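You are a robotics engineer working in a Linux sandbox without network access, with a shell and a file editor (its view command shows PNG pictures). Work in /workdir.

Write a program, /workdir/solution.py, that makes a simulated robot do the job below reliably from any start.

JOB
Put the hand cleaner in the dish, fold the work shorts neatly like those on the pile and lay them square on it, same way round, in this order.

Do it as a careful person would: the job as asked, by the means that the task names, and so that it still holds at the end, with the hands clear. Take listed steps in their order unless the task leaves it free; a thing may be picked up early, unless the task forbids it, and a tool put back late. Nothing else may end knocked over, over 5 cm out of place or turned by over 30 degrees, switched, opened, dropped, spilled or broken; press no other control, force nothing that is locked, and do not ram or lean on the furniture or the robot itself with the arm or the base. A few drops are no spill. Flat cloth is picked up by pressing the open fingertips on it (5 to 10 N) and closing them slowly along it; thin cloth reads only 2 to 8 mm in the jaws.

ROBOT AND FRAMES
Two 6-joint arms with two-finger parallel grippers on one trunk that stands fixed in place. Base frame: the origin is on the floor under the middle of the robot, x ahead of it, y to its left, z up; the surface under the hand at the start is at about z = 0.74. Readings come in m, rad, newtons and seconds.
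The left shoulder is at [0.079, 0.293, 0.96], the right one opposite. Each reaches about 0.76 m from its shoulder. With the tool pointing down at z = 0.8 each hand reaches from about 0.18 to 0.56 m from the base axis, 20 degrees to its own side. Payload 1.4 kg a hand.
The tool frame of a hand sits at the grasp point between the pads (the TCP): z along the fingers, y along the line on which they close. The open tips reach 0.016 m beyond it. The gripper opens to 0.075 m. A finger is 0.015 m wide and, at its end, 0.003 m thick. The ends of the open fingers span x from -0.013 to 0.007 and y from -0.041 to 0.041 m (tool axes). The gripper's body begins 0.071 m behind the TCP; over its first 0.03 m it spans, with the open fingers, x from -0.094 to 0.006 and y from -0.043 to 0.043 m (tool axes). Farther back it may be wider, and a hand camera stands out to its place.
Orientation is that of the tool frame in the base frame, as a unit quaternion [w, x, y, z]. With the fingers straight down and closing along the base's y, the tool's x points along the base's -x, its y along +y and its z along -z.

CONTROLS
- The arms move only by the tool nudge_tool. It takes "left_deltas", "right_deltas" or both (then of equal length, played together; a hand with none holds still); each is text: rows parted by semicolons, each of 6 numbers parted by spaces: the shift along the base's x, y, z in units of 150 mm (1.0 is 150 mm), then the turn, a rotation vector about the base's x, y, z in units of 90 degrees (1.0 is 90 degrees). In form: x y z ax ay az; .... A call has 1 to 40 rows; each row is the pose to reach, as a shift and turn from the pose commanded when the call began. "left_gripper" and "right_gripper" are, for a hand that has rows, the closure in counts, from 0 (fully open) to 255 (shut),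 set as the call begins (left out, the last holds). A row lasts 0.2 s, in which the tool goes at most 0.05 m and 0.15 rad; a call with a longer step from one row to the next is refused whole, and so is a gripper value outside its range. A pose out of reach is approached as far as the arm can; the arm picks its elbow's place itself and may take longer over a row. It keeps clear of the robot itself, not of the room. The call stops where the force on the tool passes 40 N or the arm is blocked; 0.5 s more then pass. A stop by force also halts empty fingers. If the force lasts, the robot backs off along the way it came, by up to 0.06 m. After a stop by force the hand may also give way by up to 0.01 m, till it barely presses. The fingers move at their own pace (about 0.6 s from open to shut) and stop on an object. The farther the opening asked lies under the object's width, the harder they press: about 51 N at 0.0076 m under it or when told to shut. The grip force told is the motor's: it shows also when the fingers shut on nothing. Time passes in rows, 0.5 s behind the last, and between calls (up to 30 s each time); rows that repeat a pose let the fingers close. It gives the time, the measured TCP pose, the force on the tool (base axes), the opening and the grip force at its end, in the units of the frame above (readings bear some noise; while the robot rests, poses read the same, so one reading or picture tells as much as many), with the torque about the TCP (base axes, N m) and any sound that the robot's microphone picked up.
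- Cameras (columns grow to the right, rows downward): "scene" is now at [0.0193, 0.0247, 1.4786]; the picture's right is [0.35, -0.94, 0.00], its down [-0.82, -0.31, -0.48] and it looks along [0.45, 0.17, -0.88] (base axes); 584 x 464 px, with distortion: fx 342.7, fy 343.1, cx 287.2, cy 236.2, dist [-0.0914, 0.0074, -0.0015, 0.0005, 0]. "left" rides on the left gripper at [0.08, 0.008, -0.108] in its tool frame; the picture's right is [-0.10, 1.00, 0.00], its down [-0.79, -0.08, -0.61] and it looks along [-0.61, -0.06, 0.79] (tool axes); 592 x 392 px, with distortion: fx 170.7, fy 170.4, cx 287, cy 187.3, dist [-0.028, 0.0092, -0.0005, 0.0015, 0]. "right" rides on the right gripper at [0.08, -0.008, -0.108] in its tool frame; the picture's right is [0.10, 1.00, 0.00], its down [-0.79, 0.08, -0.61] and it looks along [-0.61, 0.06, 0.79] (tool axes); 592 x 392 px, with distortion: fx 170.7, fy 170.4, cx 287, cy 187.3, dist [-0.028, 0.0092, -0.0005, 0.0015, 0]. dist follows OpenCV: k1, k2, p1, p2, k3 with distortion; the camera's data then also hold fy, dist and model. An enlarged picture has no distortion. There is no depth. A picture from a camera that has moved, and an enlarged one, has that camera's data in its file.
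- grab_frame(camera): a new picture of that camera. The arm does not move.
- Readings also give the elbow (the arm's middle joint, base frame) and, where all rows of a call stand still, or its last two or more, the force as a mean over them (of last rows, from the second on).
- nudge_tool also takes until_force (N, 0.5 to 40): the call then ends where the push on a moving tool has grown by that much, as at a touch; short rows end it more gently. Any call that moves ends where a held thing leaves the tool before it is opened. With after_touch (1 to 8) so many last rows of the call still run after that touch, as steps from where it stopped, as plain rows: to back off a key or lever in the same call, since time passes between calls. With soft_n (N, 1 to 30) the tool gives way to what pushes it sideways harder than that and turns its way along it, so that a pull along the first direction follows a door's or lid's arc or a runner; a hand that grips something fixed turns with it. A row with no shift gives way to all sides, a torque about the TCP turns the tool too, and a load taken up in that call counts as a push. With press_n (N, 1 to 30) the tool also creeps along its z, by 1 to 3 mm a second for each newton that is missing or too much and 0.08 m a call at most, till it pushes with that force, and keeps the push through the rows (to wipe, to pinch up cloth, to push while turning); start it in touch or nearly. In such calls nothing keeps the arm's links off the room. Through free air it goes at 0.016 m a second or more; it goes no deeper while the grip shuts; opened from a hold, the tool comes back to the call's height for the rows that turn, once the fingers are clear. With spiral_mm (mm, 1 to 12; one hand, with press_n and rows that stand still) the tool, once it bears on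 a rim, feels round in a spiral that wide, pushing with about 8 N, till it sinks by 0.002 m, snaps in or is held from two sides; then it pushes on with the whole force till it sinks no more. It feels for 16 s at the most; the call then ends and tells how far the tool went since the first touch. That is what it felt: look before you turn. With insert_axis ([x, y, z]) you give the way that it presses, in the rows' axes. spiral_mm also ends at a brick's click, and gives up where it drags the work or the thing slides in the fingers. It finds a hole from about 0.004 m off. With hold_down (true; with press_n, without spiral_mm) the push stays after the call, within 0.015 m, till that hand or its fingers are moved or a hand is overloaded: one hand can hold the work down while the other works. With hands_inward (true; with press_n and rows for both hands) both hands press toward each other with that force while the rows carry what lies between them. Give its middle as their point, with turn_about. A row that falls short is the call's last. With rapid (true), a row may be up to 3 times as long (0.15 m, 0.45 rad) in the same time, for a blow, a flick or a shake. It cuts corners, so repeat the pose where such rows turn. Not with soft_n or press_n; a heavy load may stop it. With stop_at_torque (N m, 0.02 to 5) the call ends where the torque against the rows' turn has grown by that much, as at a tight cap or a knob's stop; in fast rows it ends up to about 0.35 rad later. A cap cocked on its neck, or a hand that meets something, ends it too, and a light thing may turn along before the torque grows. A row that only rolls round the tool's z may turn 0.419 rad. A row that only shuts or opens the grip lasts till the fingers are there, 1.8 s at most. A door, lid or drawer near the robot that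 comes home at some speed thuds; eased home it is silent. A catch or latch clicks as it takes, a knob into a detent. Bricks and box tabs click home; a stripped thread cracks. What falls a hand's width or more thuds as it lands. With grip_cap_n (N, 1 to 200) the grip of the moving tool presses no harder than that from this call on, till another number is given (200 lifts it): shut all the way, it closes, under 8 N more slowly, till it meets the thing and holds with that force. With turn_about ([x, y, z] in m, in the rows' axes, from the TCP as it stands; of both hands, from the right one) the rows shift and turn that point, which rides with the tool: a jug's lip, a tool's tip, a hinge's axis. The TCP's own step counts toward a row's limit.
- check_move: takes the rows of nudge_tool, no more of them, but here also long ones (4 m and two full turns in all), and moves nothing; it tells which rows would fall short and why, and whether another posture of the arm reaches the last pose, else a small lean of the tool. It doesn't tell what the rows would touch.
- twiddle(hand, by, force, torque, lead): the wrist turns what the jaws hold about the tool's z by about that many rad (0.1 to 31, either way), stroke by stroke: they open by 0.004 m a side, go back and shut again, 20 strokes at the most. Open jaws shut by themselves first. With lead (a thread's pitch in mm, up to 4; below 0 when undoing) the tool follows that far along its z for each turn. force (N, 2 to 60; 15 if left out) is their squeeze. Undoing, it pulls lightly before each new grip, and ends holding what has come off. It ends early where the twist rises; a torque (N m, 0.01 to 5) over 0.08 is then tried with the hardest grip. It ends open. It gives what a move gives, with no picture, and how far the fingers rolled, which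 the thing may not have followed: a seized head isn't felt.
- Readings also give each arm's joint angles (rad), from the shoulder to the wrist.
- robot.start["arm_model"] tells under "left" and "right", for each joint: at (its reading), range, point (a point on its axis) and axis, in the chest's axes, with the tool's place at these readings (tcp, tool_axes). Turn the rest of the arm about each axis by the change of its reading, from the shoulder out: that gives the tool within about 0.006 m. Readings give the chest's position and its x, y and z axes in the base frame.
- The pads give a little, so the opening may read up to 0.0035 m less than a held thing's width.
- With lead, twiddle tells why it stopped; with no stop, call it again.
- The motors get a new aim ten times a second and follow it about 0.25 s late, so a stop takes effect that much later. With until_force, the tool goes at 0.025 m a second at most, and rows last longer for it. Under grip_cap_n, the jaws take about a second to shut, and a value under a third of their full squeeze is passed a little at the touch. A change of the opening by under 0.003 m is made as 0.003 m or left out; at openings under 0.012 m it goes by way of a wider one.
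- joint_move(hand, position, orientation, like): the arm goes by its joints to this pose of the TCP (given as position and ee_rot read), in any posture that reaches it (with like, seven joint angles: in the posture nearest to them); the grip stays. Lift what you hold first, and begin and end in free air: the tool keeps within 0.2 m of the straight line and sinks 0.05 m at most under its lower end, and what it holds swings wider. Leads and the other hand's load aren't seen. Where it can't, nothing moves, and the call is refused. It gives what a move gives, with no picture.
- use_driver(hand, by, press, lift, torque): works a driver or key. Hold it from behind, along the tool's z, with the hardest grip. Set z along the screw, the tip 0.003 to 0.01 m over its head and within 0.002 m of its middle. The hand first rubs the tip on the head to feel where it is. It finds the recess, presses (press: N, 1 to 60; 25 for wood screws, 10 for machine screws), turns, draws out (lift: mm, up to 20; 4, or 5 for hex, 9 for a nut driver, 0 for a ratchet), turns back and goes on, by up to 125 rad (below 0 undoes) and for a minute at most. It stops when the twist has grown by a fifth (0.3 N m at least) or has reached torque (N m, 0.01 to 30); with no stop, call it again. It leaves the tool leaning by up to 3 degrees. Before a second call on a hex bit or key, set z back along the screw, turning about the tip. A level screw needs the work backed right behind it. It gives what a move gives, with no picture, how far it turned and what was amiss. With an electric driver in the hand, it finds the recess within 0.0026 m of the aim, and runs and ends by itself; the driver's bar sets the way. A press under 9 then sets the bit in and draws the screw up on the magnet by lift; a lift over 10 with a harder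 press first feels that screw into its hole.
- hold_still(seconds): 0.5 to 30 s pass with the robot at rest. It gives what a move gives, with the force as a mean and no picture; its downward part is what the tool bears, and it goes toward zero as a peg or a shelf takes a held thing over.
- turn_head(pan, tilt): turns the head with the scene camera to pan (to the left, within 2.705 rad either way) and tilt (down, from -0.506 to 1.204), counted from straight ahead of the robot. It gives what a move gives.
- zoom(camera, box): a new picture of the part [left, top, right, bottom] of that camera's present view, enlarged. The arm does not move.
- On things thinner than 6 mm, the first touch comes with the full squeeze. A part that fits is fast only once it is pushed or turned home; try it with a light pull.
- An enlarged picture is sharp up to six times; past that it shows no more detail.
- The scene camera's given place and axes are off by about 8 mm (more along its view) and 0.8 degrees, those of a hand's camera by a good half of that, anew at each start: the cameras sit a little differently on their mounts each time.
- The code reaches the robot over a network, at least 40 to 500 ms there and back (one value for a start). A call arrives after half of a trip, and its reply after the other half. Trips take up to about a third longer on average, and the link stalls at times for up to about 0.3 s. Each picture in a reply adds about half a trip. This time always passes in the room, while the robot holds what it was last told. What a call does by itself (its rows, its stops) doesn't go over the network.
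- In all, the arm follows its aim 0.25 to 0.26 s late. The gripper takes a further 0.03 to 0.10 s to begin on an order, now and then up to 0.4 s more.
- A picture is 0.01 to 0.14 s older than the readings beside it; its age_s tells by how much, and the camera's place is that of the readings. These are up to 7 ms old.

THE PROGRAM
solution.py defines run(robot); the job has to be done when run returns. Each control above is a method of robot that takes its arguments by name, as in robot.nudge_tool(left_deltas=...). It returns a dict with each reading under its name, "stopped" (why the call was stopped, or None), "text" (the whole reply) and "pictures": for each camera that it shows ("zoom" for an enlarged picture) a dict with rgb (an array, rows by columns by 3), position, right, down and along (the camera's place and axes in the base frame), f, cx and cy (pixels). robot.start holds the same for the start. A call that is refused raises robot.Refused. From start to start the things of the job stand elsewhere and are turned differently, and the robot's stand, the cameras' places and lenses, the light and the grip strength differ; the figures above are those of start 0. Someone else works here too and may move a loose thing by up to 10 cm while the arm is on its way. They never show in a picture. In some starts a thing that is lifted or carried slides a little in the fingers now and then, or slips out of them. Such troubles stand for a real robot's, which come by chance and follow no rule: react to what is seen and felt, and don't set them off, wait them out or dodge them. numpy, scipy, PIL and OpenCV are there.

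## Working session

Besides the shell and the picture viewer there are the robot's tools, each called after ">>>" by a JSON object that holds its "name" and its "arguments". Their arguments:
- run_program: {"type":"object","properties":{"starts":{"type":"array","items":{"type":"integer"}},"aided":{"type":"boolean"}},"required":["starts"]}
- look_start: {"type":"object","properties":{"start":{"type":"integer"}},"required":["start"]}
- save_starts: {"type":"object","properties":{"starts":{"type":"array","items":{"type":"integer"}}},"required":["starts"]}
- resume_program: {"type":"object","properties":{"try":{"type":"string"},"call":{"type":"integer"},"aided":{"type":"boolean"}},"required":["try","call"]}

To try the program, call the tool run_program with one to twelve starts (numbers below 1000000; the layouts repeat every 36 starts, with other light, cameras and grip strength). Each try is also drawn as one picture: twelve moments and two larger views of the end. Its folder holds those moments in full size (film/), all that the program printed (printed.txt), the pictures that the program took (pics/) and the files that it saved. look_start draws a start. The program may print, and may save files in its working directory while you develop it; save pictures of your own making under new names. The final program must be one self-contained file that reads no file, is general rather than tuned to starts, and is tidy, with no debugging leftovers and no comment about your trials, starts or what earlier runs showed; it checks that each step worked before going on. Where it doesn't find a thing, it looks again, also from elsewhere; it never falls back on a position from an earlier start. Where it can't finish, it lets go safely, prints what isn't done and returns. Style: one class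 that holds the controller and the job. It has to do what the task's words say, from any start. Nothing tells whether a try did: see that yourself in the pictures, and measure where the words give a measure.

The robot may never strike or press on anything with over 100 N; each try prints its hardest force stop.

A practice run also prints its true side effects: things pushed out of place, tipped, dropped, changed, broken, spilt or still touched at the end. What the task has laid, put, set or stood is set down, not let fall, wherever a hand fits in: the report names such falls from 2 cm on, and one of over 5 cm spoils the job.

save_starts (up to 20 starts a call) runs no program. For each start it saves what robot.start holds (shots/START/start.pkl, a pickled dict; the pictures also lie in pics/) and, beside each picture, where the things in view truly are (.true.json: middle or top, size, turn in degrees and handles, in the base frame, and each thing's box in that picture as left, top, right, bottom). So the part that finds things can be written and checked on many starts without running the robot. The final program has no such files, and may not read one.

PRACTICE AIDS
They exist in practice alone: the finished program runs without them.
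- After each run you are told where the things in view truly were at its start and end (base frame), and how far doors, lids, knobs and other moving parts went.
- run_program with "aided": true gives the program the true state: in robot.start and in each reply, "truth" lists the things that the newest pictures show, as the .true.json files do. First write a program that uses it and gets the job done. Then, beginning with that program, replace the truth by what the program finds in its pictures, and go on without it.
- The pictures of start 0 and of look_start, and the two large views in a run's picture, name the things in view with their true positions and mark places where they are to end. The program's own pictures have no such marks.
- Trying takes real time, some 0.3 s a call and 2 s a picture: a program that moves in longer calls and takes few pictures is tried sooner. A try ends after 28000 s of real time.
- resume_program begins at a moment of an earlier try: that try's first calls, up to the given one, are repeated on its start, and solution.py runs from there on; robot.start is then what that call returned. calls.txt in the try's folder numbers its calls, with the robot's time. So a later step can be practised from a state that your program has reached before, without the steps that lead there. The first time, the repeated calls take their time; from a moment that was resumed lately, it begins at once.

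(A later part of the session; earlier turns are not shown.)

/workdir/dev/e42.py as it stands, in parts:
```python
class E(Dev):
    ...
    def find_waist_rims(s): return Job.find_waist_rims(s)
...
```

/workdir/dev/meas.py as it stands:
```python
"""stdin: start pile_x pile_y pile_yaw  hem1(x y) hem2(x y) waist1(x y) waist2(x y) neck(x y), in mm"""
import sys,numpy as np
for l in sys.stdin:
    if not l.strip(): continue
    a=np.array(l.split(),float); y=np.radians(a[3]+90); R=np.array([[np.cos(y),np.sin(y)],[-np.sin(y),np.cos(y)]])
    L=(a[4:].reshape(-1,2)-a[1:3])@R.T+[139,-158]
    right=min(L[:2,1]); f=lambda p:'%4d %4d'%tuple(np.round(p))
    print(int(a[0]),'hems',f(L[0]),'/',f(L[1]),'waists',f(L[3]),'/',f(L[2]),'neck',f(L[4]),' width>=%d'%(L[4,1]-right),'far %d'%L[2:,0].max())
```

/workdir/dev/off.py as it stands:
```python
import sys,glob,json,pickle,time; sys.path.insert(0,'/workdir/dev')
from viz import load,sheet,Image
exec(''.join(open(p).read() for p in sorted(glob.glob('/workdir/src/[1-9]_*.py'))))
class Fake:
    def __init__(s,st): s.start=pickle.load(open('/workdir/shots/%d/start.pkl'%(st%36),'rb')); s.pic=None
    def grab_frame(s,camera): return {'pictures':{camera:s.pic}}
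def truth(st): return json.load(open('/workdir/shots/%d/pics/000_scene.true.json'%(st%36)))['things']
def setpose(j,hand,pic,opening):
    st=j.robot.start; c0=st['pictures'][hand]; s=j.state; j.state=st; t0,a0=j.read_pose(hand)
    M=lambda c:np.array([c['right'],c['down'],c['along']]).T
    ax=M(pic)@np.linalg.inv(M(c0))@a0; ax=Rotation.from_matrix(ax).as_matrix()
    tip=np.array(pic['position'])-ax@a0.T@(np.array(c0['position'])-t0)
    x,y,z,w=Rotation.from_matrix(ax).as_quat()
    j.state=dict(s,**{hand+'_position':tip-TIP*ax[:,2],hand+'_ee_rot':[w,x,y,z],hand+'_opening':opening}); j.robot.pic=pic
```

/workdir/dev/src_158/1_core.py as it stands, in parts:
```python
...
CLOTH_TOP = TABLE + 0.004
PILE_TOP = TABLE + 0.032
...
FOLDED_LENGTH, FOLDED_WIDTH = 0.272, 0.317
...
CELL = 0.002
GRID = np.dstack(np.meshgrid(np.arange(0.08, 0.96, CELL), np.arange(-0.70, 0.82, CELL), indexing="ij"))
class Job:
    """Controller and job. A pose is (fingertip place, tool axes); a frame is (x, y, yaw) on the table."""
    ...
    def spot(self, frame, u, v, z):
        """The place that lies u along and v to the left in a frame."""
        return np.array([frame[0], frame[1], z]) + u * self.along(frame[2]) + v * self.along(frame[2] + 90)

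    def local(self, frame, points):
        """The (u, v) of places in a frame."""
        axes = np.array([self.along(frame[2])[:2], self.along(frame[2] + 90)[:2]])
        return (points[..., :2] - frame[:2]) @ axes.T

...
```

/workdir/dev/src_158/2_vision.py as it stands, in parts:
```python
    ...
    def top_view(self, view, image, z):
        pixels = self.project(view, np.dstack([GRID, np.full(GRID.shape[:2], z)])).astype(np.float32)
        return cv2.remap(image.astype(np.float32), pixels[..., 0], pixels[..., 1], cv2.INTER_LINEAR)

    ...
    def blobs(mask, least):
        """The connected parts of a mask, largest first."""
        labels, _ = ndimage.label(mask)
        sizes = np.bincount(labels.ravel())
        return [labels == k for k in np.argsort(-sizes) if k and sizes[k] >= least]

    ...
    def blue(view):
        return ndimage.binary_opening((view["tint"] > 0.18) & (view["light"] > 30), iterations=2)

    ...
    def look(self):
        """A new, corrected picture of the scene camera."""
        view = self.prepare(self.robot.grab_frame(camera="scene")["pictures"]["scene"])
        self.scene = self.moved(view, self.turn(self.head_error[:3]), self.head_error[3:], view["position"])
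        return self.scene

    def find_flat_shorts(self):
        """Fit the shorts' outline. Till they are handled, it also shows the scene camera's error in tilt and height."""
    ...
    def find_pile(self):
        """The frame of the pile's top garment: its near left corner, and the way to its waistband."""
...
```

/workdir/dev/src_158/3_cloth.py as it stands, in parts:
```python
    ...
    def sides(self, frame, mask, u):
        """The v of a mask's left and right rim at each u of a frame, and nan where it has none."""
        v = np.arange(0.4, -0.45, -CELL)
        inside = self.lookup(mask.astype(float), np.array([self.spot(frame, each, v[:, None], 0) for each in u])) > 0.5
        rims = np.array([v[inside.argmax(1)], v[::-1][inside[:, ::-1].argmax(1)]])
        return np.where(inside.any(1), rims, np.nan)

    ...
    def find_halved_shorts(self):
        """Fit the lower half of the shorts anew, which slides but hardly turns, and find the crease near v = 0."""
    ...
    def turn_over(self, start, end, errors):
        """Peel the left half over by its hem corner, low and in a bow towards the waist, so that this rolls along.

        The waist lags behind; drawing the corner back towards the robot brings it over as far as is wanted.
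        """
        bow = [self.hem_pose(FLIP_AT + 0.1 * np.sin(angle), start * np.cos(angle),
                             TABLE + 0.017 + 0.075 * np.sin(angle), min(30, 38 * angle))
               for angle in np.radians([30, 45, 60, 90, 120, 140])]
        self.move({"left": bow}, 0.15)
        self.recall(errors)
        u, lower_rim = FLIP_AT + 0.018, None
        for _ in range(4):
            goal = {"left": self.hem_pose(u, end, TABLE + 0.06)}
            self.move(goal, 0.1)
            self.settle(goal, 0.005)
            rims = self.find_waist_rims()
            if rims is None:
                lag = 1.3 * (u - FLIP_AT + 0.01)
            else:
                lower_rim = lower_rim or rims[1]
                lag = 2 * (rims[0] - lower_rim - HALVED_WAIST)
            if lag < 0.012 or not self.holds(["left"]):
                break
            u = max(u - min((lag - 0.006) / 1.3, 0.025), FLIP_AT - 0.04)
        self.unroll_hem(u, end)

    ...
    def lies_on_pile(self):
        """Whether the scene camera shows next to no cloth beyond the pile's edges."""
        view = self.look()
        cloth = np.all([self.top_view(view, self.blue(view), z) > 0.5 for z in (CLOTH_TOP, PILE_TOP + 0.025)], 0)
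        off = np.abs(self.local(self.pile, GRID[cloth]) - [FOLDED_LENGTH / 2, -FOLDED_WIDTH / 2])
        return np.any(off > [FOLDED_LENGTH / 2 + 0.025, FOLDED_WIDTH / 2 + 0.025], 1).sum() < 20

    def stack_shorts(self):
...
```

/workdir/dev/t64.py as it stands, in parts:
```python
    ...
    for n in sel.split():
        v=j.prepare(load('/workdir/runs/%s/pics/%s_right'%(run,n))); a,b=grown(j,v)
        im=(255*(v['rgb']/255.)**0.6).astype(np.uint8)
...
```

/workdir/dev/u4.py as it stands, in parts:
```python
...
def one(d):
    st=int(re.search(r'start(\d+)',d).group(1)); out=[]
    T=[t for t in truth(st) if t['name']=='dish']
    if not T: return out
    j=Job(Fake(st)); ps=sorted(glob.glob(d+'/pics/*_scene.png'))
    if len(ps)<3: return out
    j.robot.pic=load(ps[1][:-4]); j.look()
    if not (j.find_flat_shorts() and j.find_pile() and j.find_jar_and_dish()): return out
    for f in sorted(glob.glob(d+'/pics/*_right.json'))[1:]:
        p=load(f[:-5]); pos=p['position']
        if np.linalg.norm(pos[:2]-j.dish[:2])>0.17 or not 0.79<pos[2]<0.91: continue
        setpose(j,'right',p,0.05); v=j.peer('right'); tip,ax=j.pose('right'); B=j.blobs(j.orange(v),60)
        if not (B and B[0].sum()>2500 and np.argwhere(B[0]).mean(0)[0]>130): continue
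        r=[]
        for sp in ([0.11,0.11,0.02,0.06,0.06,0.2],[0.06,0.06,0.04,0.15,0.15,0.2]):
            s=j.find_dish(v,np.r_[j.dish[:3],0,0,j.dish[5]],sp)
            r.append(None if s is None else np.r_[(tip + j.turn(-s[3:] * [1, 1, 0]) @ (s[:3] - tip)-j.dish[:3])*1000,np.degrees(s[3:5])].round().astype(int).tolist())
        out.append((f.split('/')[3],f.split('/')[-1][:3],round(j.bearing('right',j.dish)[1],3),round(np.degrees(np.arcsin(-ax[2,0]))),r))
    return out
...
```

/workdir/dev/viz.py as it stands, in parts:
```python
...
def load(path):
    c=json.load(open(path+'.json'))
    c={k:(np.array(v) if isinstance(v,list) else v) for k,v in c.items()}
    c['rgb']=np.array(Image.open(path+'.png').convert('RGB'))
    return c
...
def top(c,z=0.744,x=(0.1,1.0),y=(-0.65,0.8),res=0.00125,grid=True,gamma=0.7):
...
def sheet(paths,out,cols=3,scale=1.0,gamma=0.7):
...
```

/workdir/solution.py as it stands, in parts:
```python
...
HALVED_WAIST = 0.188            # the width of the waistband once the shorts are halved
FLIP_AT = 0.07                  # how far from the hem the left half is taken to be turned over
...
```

View /workdir/pics/a.png

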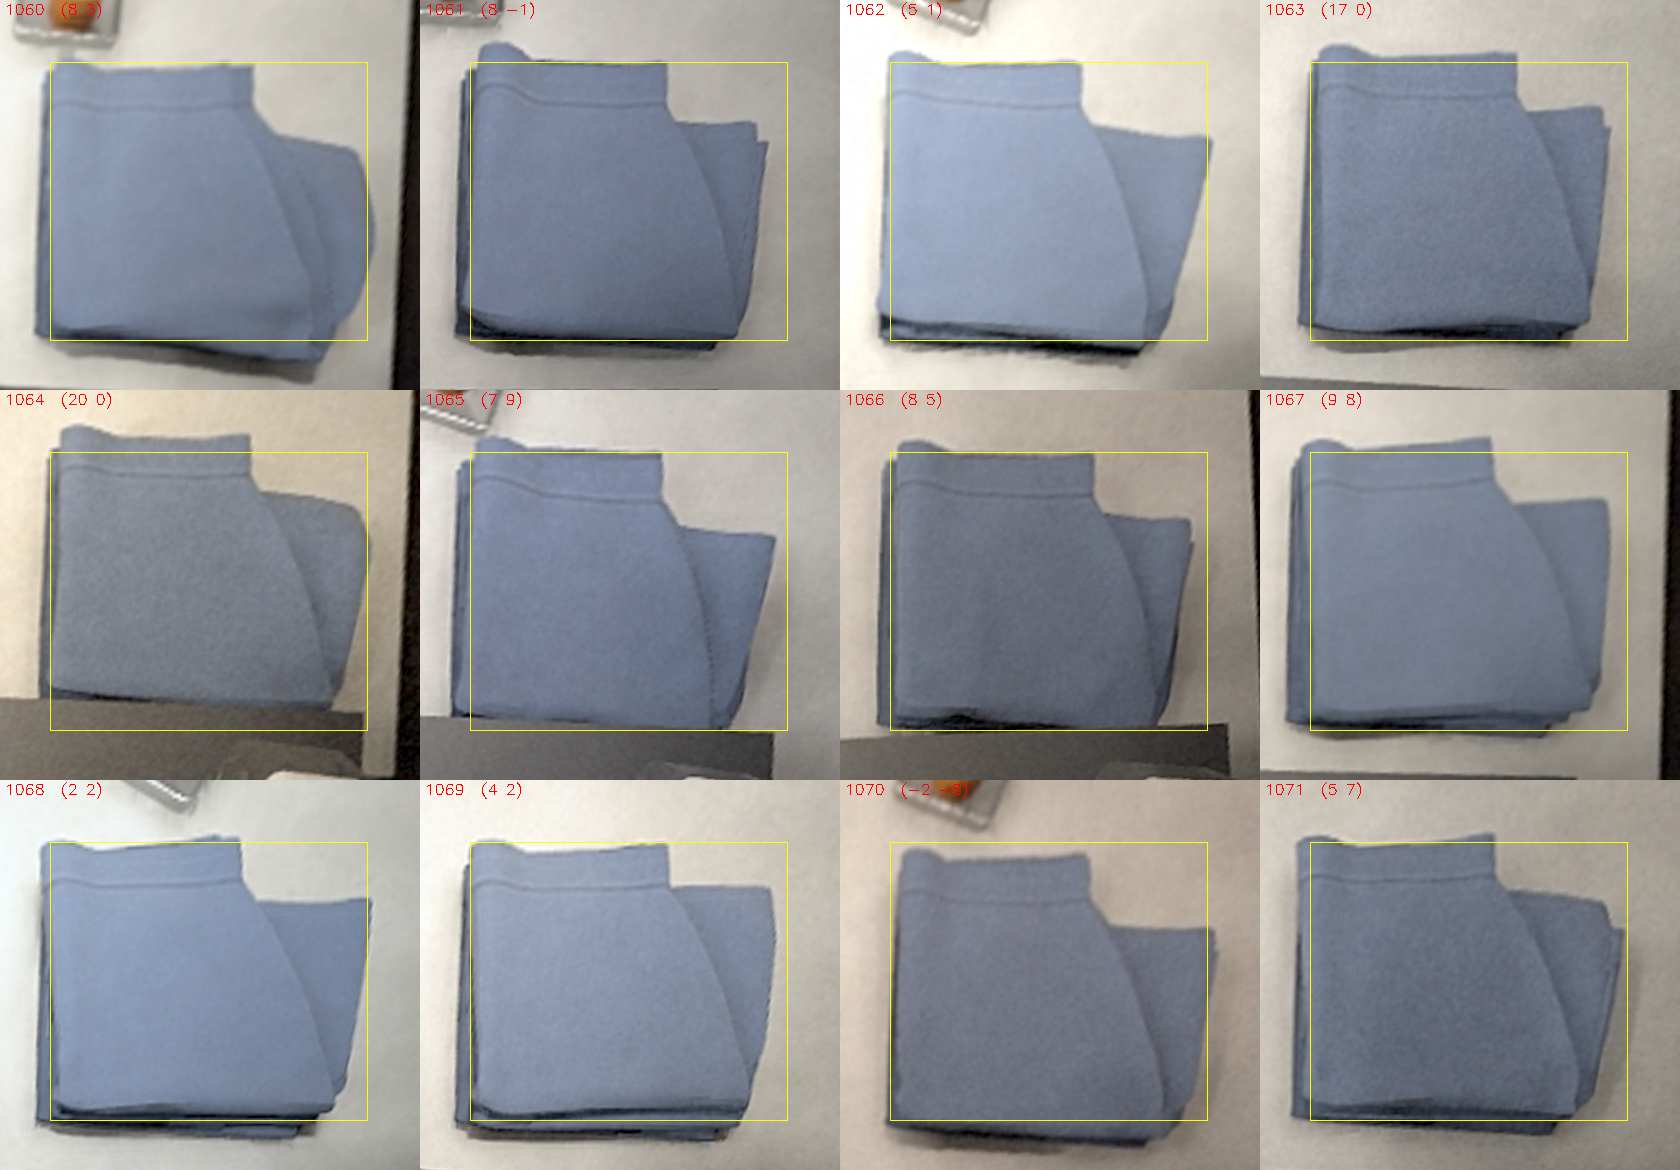

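View /workdir/runs/161_start1060/film.png

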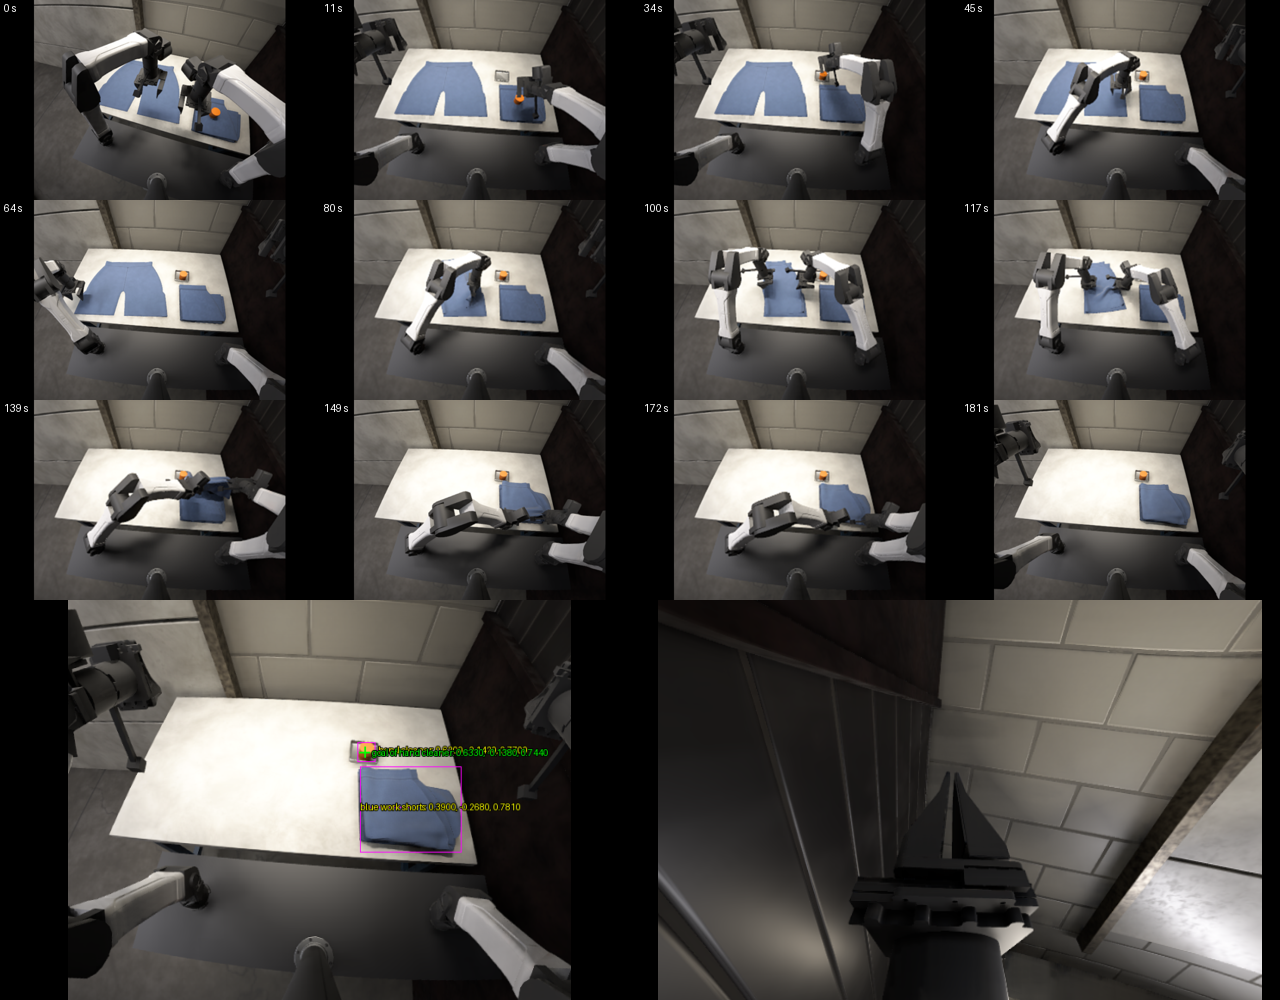

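```bash
cd /workdir/dev; ls ../runs/161_start1060/pics | grep png | tr '\n' ' '; cut -d' ' -f1,2,4 ../runs/161_start1060/calls.txt | sed -n 26,90p | tr '\n' ';'; cat > u6.py <<'EOF'
from off import *
from viz import top
d='/workdir/runs/%s/pics/'%sys.argv[1]
ps=sorted(glob.glob(d+'*_scene.png'))[3:]
ims=[]
for p in ps[:int(sys.argv[2])]:
    im=top(load(p[:-4]),0.75,(0.15,0.85),(-0.25,0.45),0.0014,False); cv2.putText(im,p[-13:-10],(4,16),0,0.6,(255,0,0),2); ims.append(im)
sheet(ims,'/workdir/pics/a.png',3,1)
EOF
python u6.py 161_start1060 6
```

```text
000_left.png 000_right.png 000_scene.png 004_scene.png 008_right.png 011_right.png 016_right.png 019_right.png 023_right.png 034_scene.png 037_left.png 041_left.png 042_right.png 047_scene.png 048_left.png 061_scene.png 068_scene.png 071_scene.png 106_scene.png 110_scene.png 114_scene.png 118_scene.png 133_scene.png 134_scene.png 26 39.2 turn_head;27 39.5 grab_frame;28 44.6 nudge_tool;29 45.0 grab_frame;30 46.6 nudge_tool;31 52.7 nudge_tool;32 53.0 grab_frame;33 53.5 grab_frame;34 55.0 nudge_tool;35 60.0 nudge_tool;36 63.7 nudge_tool;37 64.0 grab_frame;38 64.5 grab_frame;39 66.4 nudge_tool;40 67.5 nudge_tool;41 68.5 nudge_tool;42 70.2 nudge_tool;43 71.6 nudge_tool;44 73.6 nudge_tool;45 75.3 nudge_tool;46 80.5 nudge_tool;47 82.1 nudge_tool;48 82.4 grab_frame;49 84.2 nudge_tool;50 85.2 nudge_tool;51 86.6 nudge_tool;52 89.7 nudge_tool;53 94.1 nudge_tool;54 94.4 grab_frame;55 100.3 nudge_tool;56 100.6 grab_frame;57 102.2 nudge_tool;58 103.5 nudge_tool;59 104.5 nudge_tool;60 105.6 nudge_tool;61 106.7 nudge_tool;62 108.6 nudge_tool;63 110.1 nudge_tool;64 116.9 nudge_tool;65 118.1 nudge_tool;66 119.3 nudge_tool;67 120.6 nudge_tool;68 122.6 nudge_tool;69 123.8 nudge_tool;70 125.9 nudge_tool;71 128.5 nudge_tool;72 131.0 nudge_tool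;73 132.8 nudge_tool;74 133.9 nudge_tool;75 135.4 nudge_tool;76 137.0 nudge_tool;77 138.7 nudge_tool;78 140.6 nudge_tool;79 142.2 nudge_tool;80 142.5 check_move;81 144.5 nudge_tool;82 144.8 check_move;83 145.8 nudge_tool;84 146.2 check_move;85 146.5 grab_frame;86 147.0 check_move;87 148.5 nudge_tool;88 148.8 check_move;89 149.1 grab_frame;90 149.7 check_move;
```

View /workdir/pics/a.png

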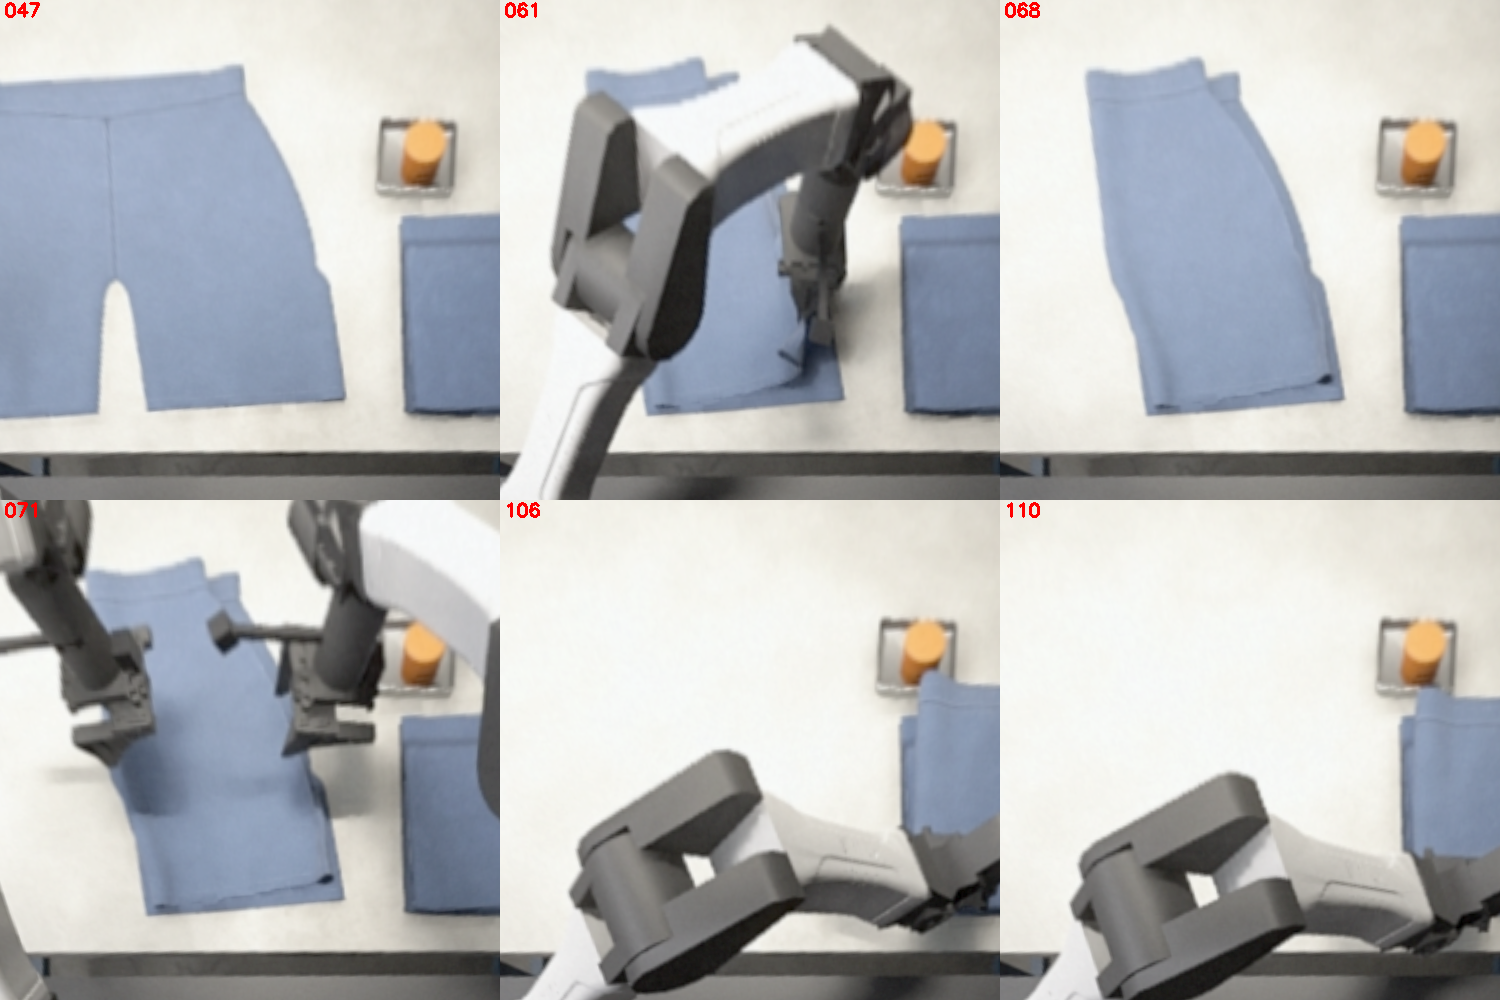

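```bash
cd /workdir/dev; cat > u7.py <<'EOF'
from off import *
import re
d='/workdir/runs/161_start1060/pics/'; j=Job(Fake(1060))
j.robot.pic=load(d+'034_scene'); j.look(); j.find_flat_shorts(); j.find_pile(); print(j.shorts)
for n in ('061','068'):
    j.robot.pic=load(d+n+'_scene'); print(n,j.find_waist_rims())
    view=j.scene; u,v=np.moveaxis(j.local(j.shorts,GRID),-1,0)
    cloth=j.top_view(view,j.blue(view),CLOTH_TOP+0.008)>0.5
    parts=j.blobs(cloth&(u>0.36)&(u<0.55)&(np.abs(v+0.08)<0.2),0.008/CELL**2)
    print(len(parts),[np.percentile(u[p],95) for p in parts])
    U=np.arange(0.51,0.40,-0.01); print(np.round(U*1000)); print(np.round(j.sides(j.shorts,cloth&(np.abs(v+0.08)<0.2),U)*1000))
print(j.find_halved_shorts(),j.shorts,j.crease)
EOF
python u7.py; cut -c1-200 ../runs/161_start1060/calls.txt | sed -n 44,50p
```

```text
[0.28546272 0.28103225 3.2776127 ]
061 (np.float64(0.017999999999999683), np.float64(-0.15300000000000047))
1 [np.float64(0.4818315467289759)]
[510. 500. 490. 480. 470. 460. 450. 440. 430. 420. 410.]
[[  nan   nan -126.   18.   24.   20.   12.  -10.  -24.   nan   nan]
 [  nan   nan -134. -140. -144. -152. -154. -134. -104.   nan   nan]]
068 (np.float64(0.020999999999999686), np.float64(-0.1890000000000005))
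1 [np.float64(0.4737679764540058)]
[510. 500. 490. 480. 470. 460. 450. 440. 430. 420. 410.]
[[  nan   nan -126.   18.   24.   20.   20.   20.   20.   18.   22.]
 [  nan   nan -132. -140. -144. -184. -190. -190. -190. -194. -198.]]
True [0.28126885 0.29004446 3.2776127 ] 0.007199999999999655
44 73.6 s nudge_tool
45 75.3 s nudge_tool
46 80.5 s nudge_tool
47 82.1 s nudge_tool
48 82.4 s grab_frame
49 84.2 s nudge_tool
50 85.2 s nudge_tool
```

```bash
cd /workdir/dev; cat > u8.py <<'EOF'
from off import *
import re
from multiprocessing import Pool
def one(d):
    st=int(re.search(r'start(\d+)',d).group(1)); j=Job(Fake(st))
    ps=sorted(glob.glob(d+'/pics/*.png')); names=[p.split('/')[-1][:-4] for p in ps]
    lefts=[k for k,n in enumerate(names) if n.endswith('left')]
    # the last left picture before the first fold is the one that follows a scene picture
    k=[k for k in lefts if names[k-1].endswith('scene') and names[k+1].endswith('scene') and k>4][-1 if d.split('/')[-1][:3]!='160' else 0]
    j.robot.pic=load(ps[k-1][:-4]); j.look()
    sv=[m for m in range(k-1) if names[m].endswith('scene')][-1]
    j.robot.pic=load(ps[sv][:-4]); j.look()
    if not (j.find_flat_shorts() and j.find_pile()): return d+' no'
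    S=j.shorts.copy(); out='%s x%3.0f y%3.0f '%(d.split('/')[-1],*(j.spot(S,0.48,-0.19,0)[:2]*1000)); prev=None
    for m in range(k+1,len(ps)):
        if not names[m].endswith('scene'): break
        j.robot.pic=load(ps[m][:-4]); r=j.find_waist_rims(); view=j.scene
        u,v=np.moveaxis(j.local(S,GRID),-1,0); cloth=(j.top_view(view,j.blue(view),CLOTH_TOP+0.008)>0.5)&(np.abs(v+0.08)<0.2)
        full=(cloth&(u>0.05)&(u<0.4)&(v<-0.03)).sum()*CELL**2>0.074
        if full:
            s=j.sides(S,cloth,[0.45,0.445]).mean(1)*1000; out+=' => end %4.0f %4.0f  lag %3.0f'%(s[0],s[1],2*(s[0]-s[1]-188)); break
        out+=' | '+('None' if r is None else '%4.0f %4.0f'%(r[0]*1000,r[1]*1000))
    return out
if __name__=='__main__':
    ds=[d for r in sys.argv[1].split(',') for d in sorted(glob.glob('/workdir/runs/%s_*'%r))]
    with Pool(2) as P: print('\n'.join(P.map(one,ds)))
EOF
OMP_NUM_THREADS=1 python u8.py 129,156,157,159,161
```

```text
129_start1012 x767 y198  | None | None => end    5 -192  lag  18
129_start1013 x738 y104  |    8 -189 |    4 -190 => end    3 -190  lag  10
129_start1014 x724 y 58  |   21 -189 |   -1 -190 => end   -1 -190  lag   2
129_start1015 x672 y 20  |   14 -189 |   -0 -190 => end   -2 -190  lag   0
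129_start1016 x728 y 70  |   17 -190 |   -3 -190 => end   -3 -190  lag  -2
129_start1017 x720 y117  |   15 -194 |   -9 -205 => end   -9 -205  lag  16
129_start1018 x780 y162  | None |    2 -191 => end    4 -190  lag  12
129_start1019 x771 y 50  |   20 -188 |    2 -192 => end    4 -193  lag  18
129_start1020 x747 y164  | None | None => end    4 -188  lag   8
129_start1021 x692 y186  | None | None => end   -1 -192  lag   6
129_start1022 x733 y 59  |   22 -188 |    4 -192 => end    4 -192  lag  16
129_start1023 x679 y 22  |   17 -190 |    1 -190 => end    1 -190  lag   6
156_start1024 x773 y114  |   16 -189 |   -6 -199 => end   -6 -200  lag  12
156_start1025 x725 y-59  |   11 -192 |   -2 -194 => end   -2 -194  lag   8
156_start1026 x725 y 63  |   16 -191 |   -5 -194 => end   -5 -193  lag   0
156_start1027 x725 y 62  |    9 -193 |   -5 -195 => end   -5 -194  lag   2
156_start1028 x676 y 74  |   19 -188 |   -3 -194 => end   -2 -195  lag  10
156_start1029 x665 y 20  |   19 -190 |   -3 -190 => end   -3 -190  lag  -2
156_start1030 x700 y132  |   13 -190 |   -2 -192 => end   -3 -193  lag   4
156_start1031 x728 y 14  |   14 -192 |   -5 -198 => end   -8 -196  lag   0
156_start1032 x781 y 61  |    9 -193 |   -4 -194 => end   -4 -193  lag   2
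156_start1033 x763 y 11  |    6 -192 |   -5 -195 => end   -6 -195  lag   2
156_start1034 x725 y 18  |   17 -190 |   -1 -190 => end   -1 -190  lag   2
156_start1035 x725 y 70  |   16 -191 |   -5 -193 => end   -5 -192  lag  -2
157_start1036 x732 y-29  |   18 -192 |   -1 -191 => end   -0 -191  lag   6
157_start1037 x671 y 27  |   13 -189 |   -0 -189 => end   -0 -188  lag   0
157_start1038 x672 y 53  |   13 -192 |    2 -192 |   -2 -192 => end   -2 -192  lag   4
157_start1039 x677 y177  | None | None => end   -4 -196  lag   8
157_start1040 x669 y116  | None | None => end   -3 -192  lag   2
157_start1041 x727 y124  | None |   -5 -196 => end   -6 -195  lag   2
157_start1042 x720 y174  | None |   -9 -198 => end   -9 -199  lag   4
157_start1043 x777 y 63  |   12 -186 |    2 -191 => end    2 -191  lag  10
157_start1044 x765 y174  | None | None => end   -2 -199  lag  18
157_start1045 x735 y111  | None |    8 -192 |   -3 -194 => end   -0 -192  lag   8
157_start1046 x722 y 70  |   15 -190 |   -6 -199 => end   -6 -198  lag   8
157_start1047 x719 y 46  |   19 -189 |   -5 -196 => end   -4 -196  lag   8
159_start1048 x764 y185  | None |    6 -191 |   -3 -191 => end   -2 -192  lag   4
159_start1049 x735 y 90  | None |   -6 -201 |   -9 -209 => end  -10 -210  lag  24
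159_start1050 x732 y 50  |   15 -187 |    1 -190 => end   -0 -190  lag   4
159_start1051 x680 y 14  |   13 -191 |   -5 -194 => end   -4 -194  lag   4
159_start1052 x718 y 59  |    8 -190 |   -1 -190 => end   -2 -190  lag   0
159_start1053 x732 y108  |   15 -190 |   -4 -194 => end   -4 -194  lag   4
159_start1054 x775 y161  | None | None => end   -6 -200  lag  12
159_start1055 x777 y 60  |   17 -192 |   -5 -192 => end   -5 -192  lag  -2
159_start1056 x751 y163  | None |    4 -188 => end    3 -187  lag   4
159_start1057 x694 y170  | None | None => end   -6 -196  lag   4
159_start1058 x729 y 65  |   13 -193 |   -3 -193 => end   -4 -193  lag   2
159_start1059 x671 y 17  |   17 -188 |   -1 -190 => end   -0 -192  lag   8
161_start1060 x776 y119  |   18 -153 => end   20 -189  lag  42
161_start1061 x729 y-39  |    9 -191 |   -5 -197 => end   -5 -198  lag  10
161_start1062 x724 y 60  |   16 -193 |   -1 -192 => end   -1 -192  lag   6
161_start1063 x736 y 60  |   17 -189 |   -3 -190 => end   -2 -192  lag   4
161_start1064 x687 y 59  |   21 -190 |   -2 -191 => end   -2 -192  lag   4
161_start1065 x673 y 20  |   18 -190 |   -1 -194 => end   -1 -194  lag  10
161_start1066 x691 y131  |    9 -193 |   -7 -198 => end   -8 -198  lag   4
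161_start1067 x725 y 29  |    9 -190 |   -5 -190 => end   -4 -194  lag   4
161_start1068 x770 y 68  |   11 -192 |   -3 -193 => end   -5 -193  lag   0
161_start1069 x772 y 11  |   12 -193 |   -9 -200 => end   -9 -199  lag   4
161_start1070 x717 y -3  |   19 -188 |   -2 -190 => end   -1 -192  lag   6
161_start1071 x725 y 69  |   17 -188 |   -0 -190 => end   -1 -190  lag   2
```

```bash
cd /workdir; python - <<'EOF'
p='src/3_cloth.py'; s=open(p).read()
old='''            rims = self.find_waist_rims()
            if rims is None:
                lag = 1.3 * (u - FLIP_AT + 0.01)
            else:
                lower_rim = lower_rim or rims[1]
                lag = 2 * (rims[0] - lower_rim - HALVED_WAIST)
'''
new='''            lag, rims = 1.3 * (u - FLIP_AT + 0.01), self.find_waist_rims()
            if rims is not None:    # the arm may hide part of either end, so both readings are bounded
                lower_rim = lower_rim or min(rims[1], -HALVED_WAIST)
                lag = max(2 * (rims[0] - lower_rim - HALVED_WAIST), lag - 0.016)
'''
assert old in s; s=s.replace(old,new); open(p,'w').write(s)
EOF
cat src/*.py > solution.py; python -m py_compile solution.py && echo ok; awk 'length>120' solution.py; diff <(cat dev/src_158/*.py) solution.py
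```

```text
ok
717,722c717,720
<             rims = self.find_waist_rims()
<             if rims is None:
<                 lag = 1.3 * (u - FLIP_AT + 0.01)
<             else:
<                 lower_rim = lower_rim or rims[1]
<                 lag = 2 * (rims[0] - lower_rim - HALVED_WAIST)
---
>             lag, rims = 1.3 * (u - FLIP_AT + 0.01), self.find_waist_rims()
>             if rims is not None:    # the arm may hide part of either end, so both readings are bounded
>                 lower_rim = lower_rim or min(rims[1], -HALVED_WAIST)
>                 lag = max(2 * (rims[0] - lower_rim - HALVED_WAIST), lag - 0.016)
```

>>> {"name": "run_program", "arguments": {"starts": [1060]}}

```text
start 1060: the program ran to its end; ended at 176 s after 108 calls; force stops 0; side effects: none; picture: runs/162_start1060/film.png
truly, at the start (base frame, m): hand cleaner middle [0.409, -0.234, 0.798], turned -88.0 degrees; dish top [0.633, -0.138, 0.744], turned -93.0 degrees; blue work shorts middle [0.518, 0.29, 0.743], its own corners (two of the hem, then the upper outer ends) [[0.264, 0.594, 0.746], [0.297, -0.039, 0.746], [0.77, 0.104, 0.747], [0.749, 0.496, 0.751]], the middle of its top edge [0.76, 0.302, 0.742], 100% lying open; folded blue shorts middle [0.414, -0.278, 0.764], turned -87.0 degrees; folded blue shorts middle [0.395, -0.28, 0.748], turned -90.0 degrees
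truly, at the end (base frame, m): hand cleaner middle [0.623, -0.138, 0.77], turned -78.0 degrees; dish top [0.633, -0.138, 0.744], turned -93.0 degrees; blue work shorts middle [0.399, -0.256, 0.781], its own corners (two of the hem, then the upper outer ends) [[0.449, -0.436, 0.768], [0.477, -0.438, 0.773], [0.557, -0.299, 0.776], [0.541, -0.306, 0.795]], the middle of its top edge [0.54, -0.116, 0.792], 32% lying open
Done.
```

```bash
cd /workdir/dev; cp -r ../src src_162; python meas.py <<EOF
1060 414 -278 -87 449 -436 477 -438 557 -299 541 -306 540 -116
EOF
OMP_NUM_THREADS=1 python u8.py 162; python fin.py 161_start1060,162
```

```text
1060 hems  166 -318 /  194 -321 waists  264 -193 /  281 -186 neck  273   -3  width>=318 far 280
162_start1060 x776 y118  |   16 -189 |    1 -190 => end   -0 -190  lag   4
```

View /workdir/pics/a.png

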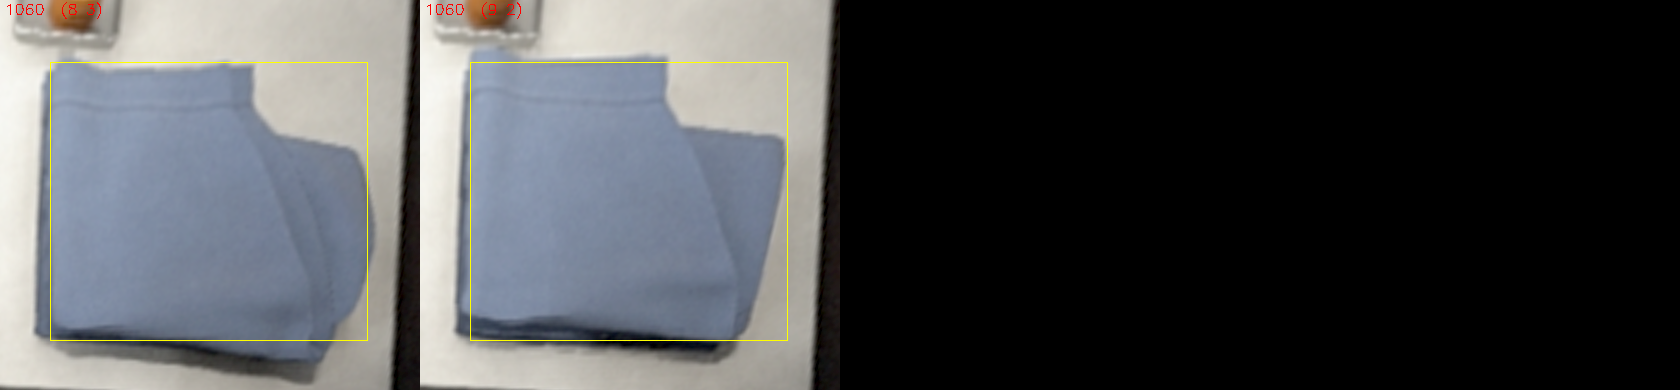

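```bash
cd /workdir/dev; cat > u9.py <<'EOF'
from off import *
import re
from multiprocessing import Pool
def one(d):
    st=int(re.search(r'start(\d+)',d).group(1)); j=Job(Fake(st))
    ps=sorted(glob.glob(d+'/pics/*.png')); names=[p.split('/')[-1][:-4] for p in ps]
    k=[k for k,n in enumerate(names) if n.endswith('left') and k>4][0]
    j.robot.pic=load(ps[k-1][:-4]); j.look()
    if not (j.find_flat_shorts() and j.find_pile()): return d+' no'
    j.robot.pic=load(ps[-1][:-4]); view=j.look()
    cloth=np.all([j.top_view(view,j.blue(view),z)>0.5 for z in (CLOTH_TOP,PILE_TOP+0.025)],0)
    L=j.local(j.pile,GRID[cloth]); ex=np.c_[-L[:,0],L[:,0]-FOLDED_LENGTH,L[:,1],-FOLDED_WIDTH-L[:,1]]
    return '%s %s'%(d.split('/')[-1][:3]+d[-5:],' '.join('%3.0f'%x for x in np.sort(ex,0)[-20]*1000))
if __name__=='__main__':
    ds=[d for r in sys.argv[1].split(',') for d in sorted(glob.glob('/workdir/runs/%s_*'%r))]
    with Pool(2) as P: R=P.map(one,ds)
    for k in range(0,len(R),4): print('   |  '.join(R[k:k+4]))
EOF
OMP_NUM_THREADS=1 python u9.py 129,156,157,159,161,162
```

```text
129t1012  -9  -3  -0 -19   |  129t1013 -19   1  -2  -5   |  129t1014  -6   0  -0 -10   |  129t1015 -13  -4  -1 -12
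129t1016  -6   0   1 -22   |  129t1017 -14  -5   1  -8   |  129t1018   3   1   2  -7   |  129t1019   4  -1   2  -7
129t1020  -7  -8  -1  -8   |  129t1021  -6  -2  -0 -12   |  129t1022  -8  -2  -1 -10   |  129t1023  -4  -8   0 -32
156t1024  -8  -0   1 -12   |  156t1025 -10   4   0 -31   |  156t1026  -1   2   5 -25   |  156t1027 -10  -2   1 -23
156t1028 -15  -2   0  -8   |  156t1029  -6   5   1 -38   |  156t1030  -5  -0  -0 -26   |  156t1031  -2  -9   1 -17
156t1032 -18   1   1 -12   |  156t1033   1 -11   3 -15   |  156t1034  -3  -5   1 -25   |  156t1035 -12  -6   2 -17
157t1036  -0  -6   0 -19   |  157t1037  -5 -10  -1 -12   |  157t1038 -10  -7   1 -15   |  157t1039  -4   0   1  -7
157t1040 -17  -1   0 -27   |  157t1041  -4   2   0 -25   |  157t1042  -4  -6   0 -11   |  157t1043  -8  -2  -1 -11
157t1044  -9  -1  -0 -10   |  157t1045  -3  -0   1 -22   |  157t1046 -12  -2   0 -26   |  157t1047  -7  -7  -0 -11
159t1048  -1   4   4 -31   |  159t1049 -19  -4  -0  -9   |  159t1050  -9   5  -0 -26   |  159t1051 -10  -5  -1 -11
159t1052  -9  11   6 -29   |  159t1053  -6  -7  -0 -12   |  159t1054  -7  -1   2 -11   |  159t1055   0  11   0 -32
159t1056   3  -1   1 -19   |  159t1057  -7   4   1 -23   |  159t1058  -7   1   1 -13   |  159t1059  -4  -7  -1 -20
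161t1060  12 -12   1  -3   |  161t1061  -8   4  -0 -37   |  161t1062  -6  -0   2  -8   |  161t1063  -4  -6   3 -32
161t1064 -17   1   0 -15   |  161t1065  -8   2  -0 -21   |  161t1066  -7  -2  -0 -26   |  161t1067   4  -2   1 -19
161t1068  -0  -4   2  -6   |  161t1069  -1  -0  -0 -23   |  161t1070  -7  -9   0 -18   |  161t1071  -9  -3   1 -11
162t1060  -8  -2   2 -13
```

```bash
cd /workdir; python - <<'EOF'
p='src/3_cloth.py'; s=open(p).read()
old='''        off = np.abs(self.local(self.pile, GRID[cloth]) - [FOLDED_LENGTH / 2, -FOLDED_WIDTH / 2])
        return np.any(off > [FOLDED_LENGTH / 2 + 0.025, FOLDED_WIDTH / 2 + 0.025], 1).sum() < 20
'''
new='''        u, v = self.local(self.pile, GRID[cloth]).T
        beyond = (u < -0.009) | (u > FOLDED_LENGTH + 0.015) | (v > 0.015) | (v < -FOLDED_WIDTH - 0.015)
        return beyond.sum() < 20
'''
assert old in s; s=s.replace(old,new); open(p,'w').write(s)
EOF
cat src/*.py > solution.py; python -m py_compile solution.py && echo ok; awk 'length>120' solution.py; cp -r src dev/src_163
```

```text
ok
```

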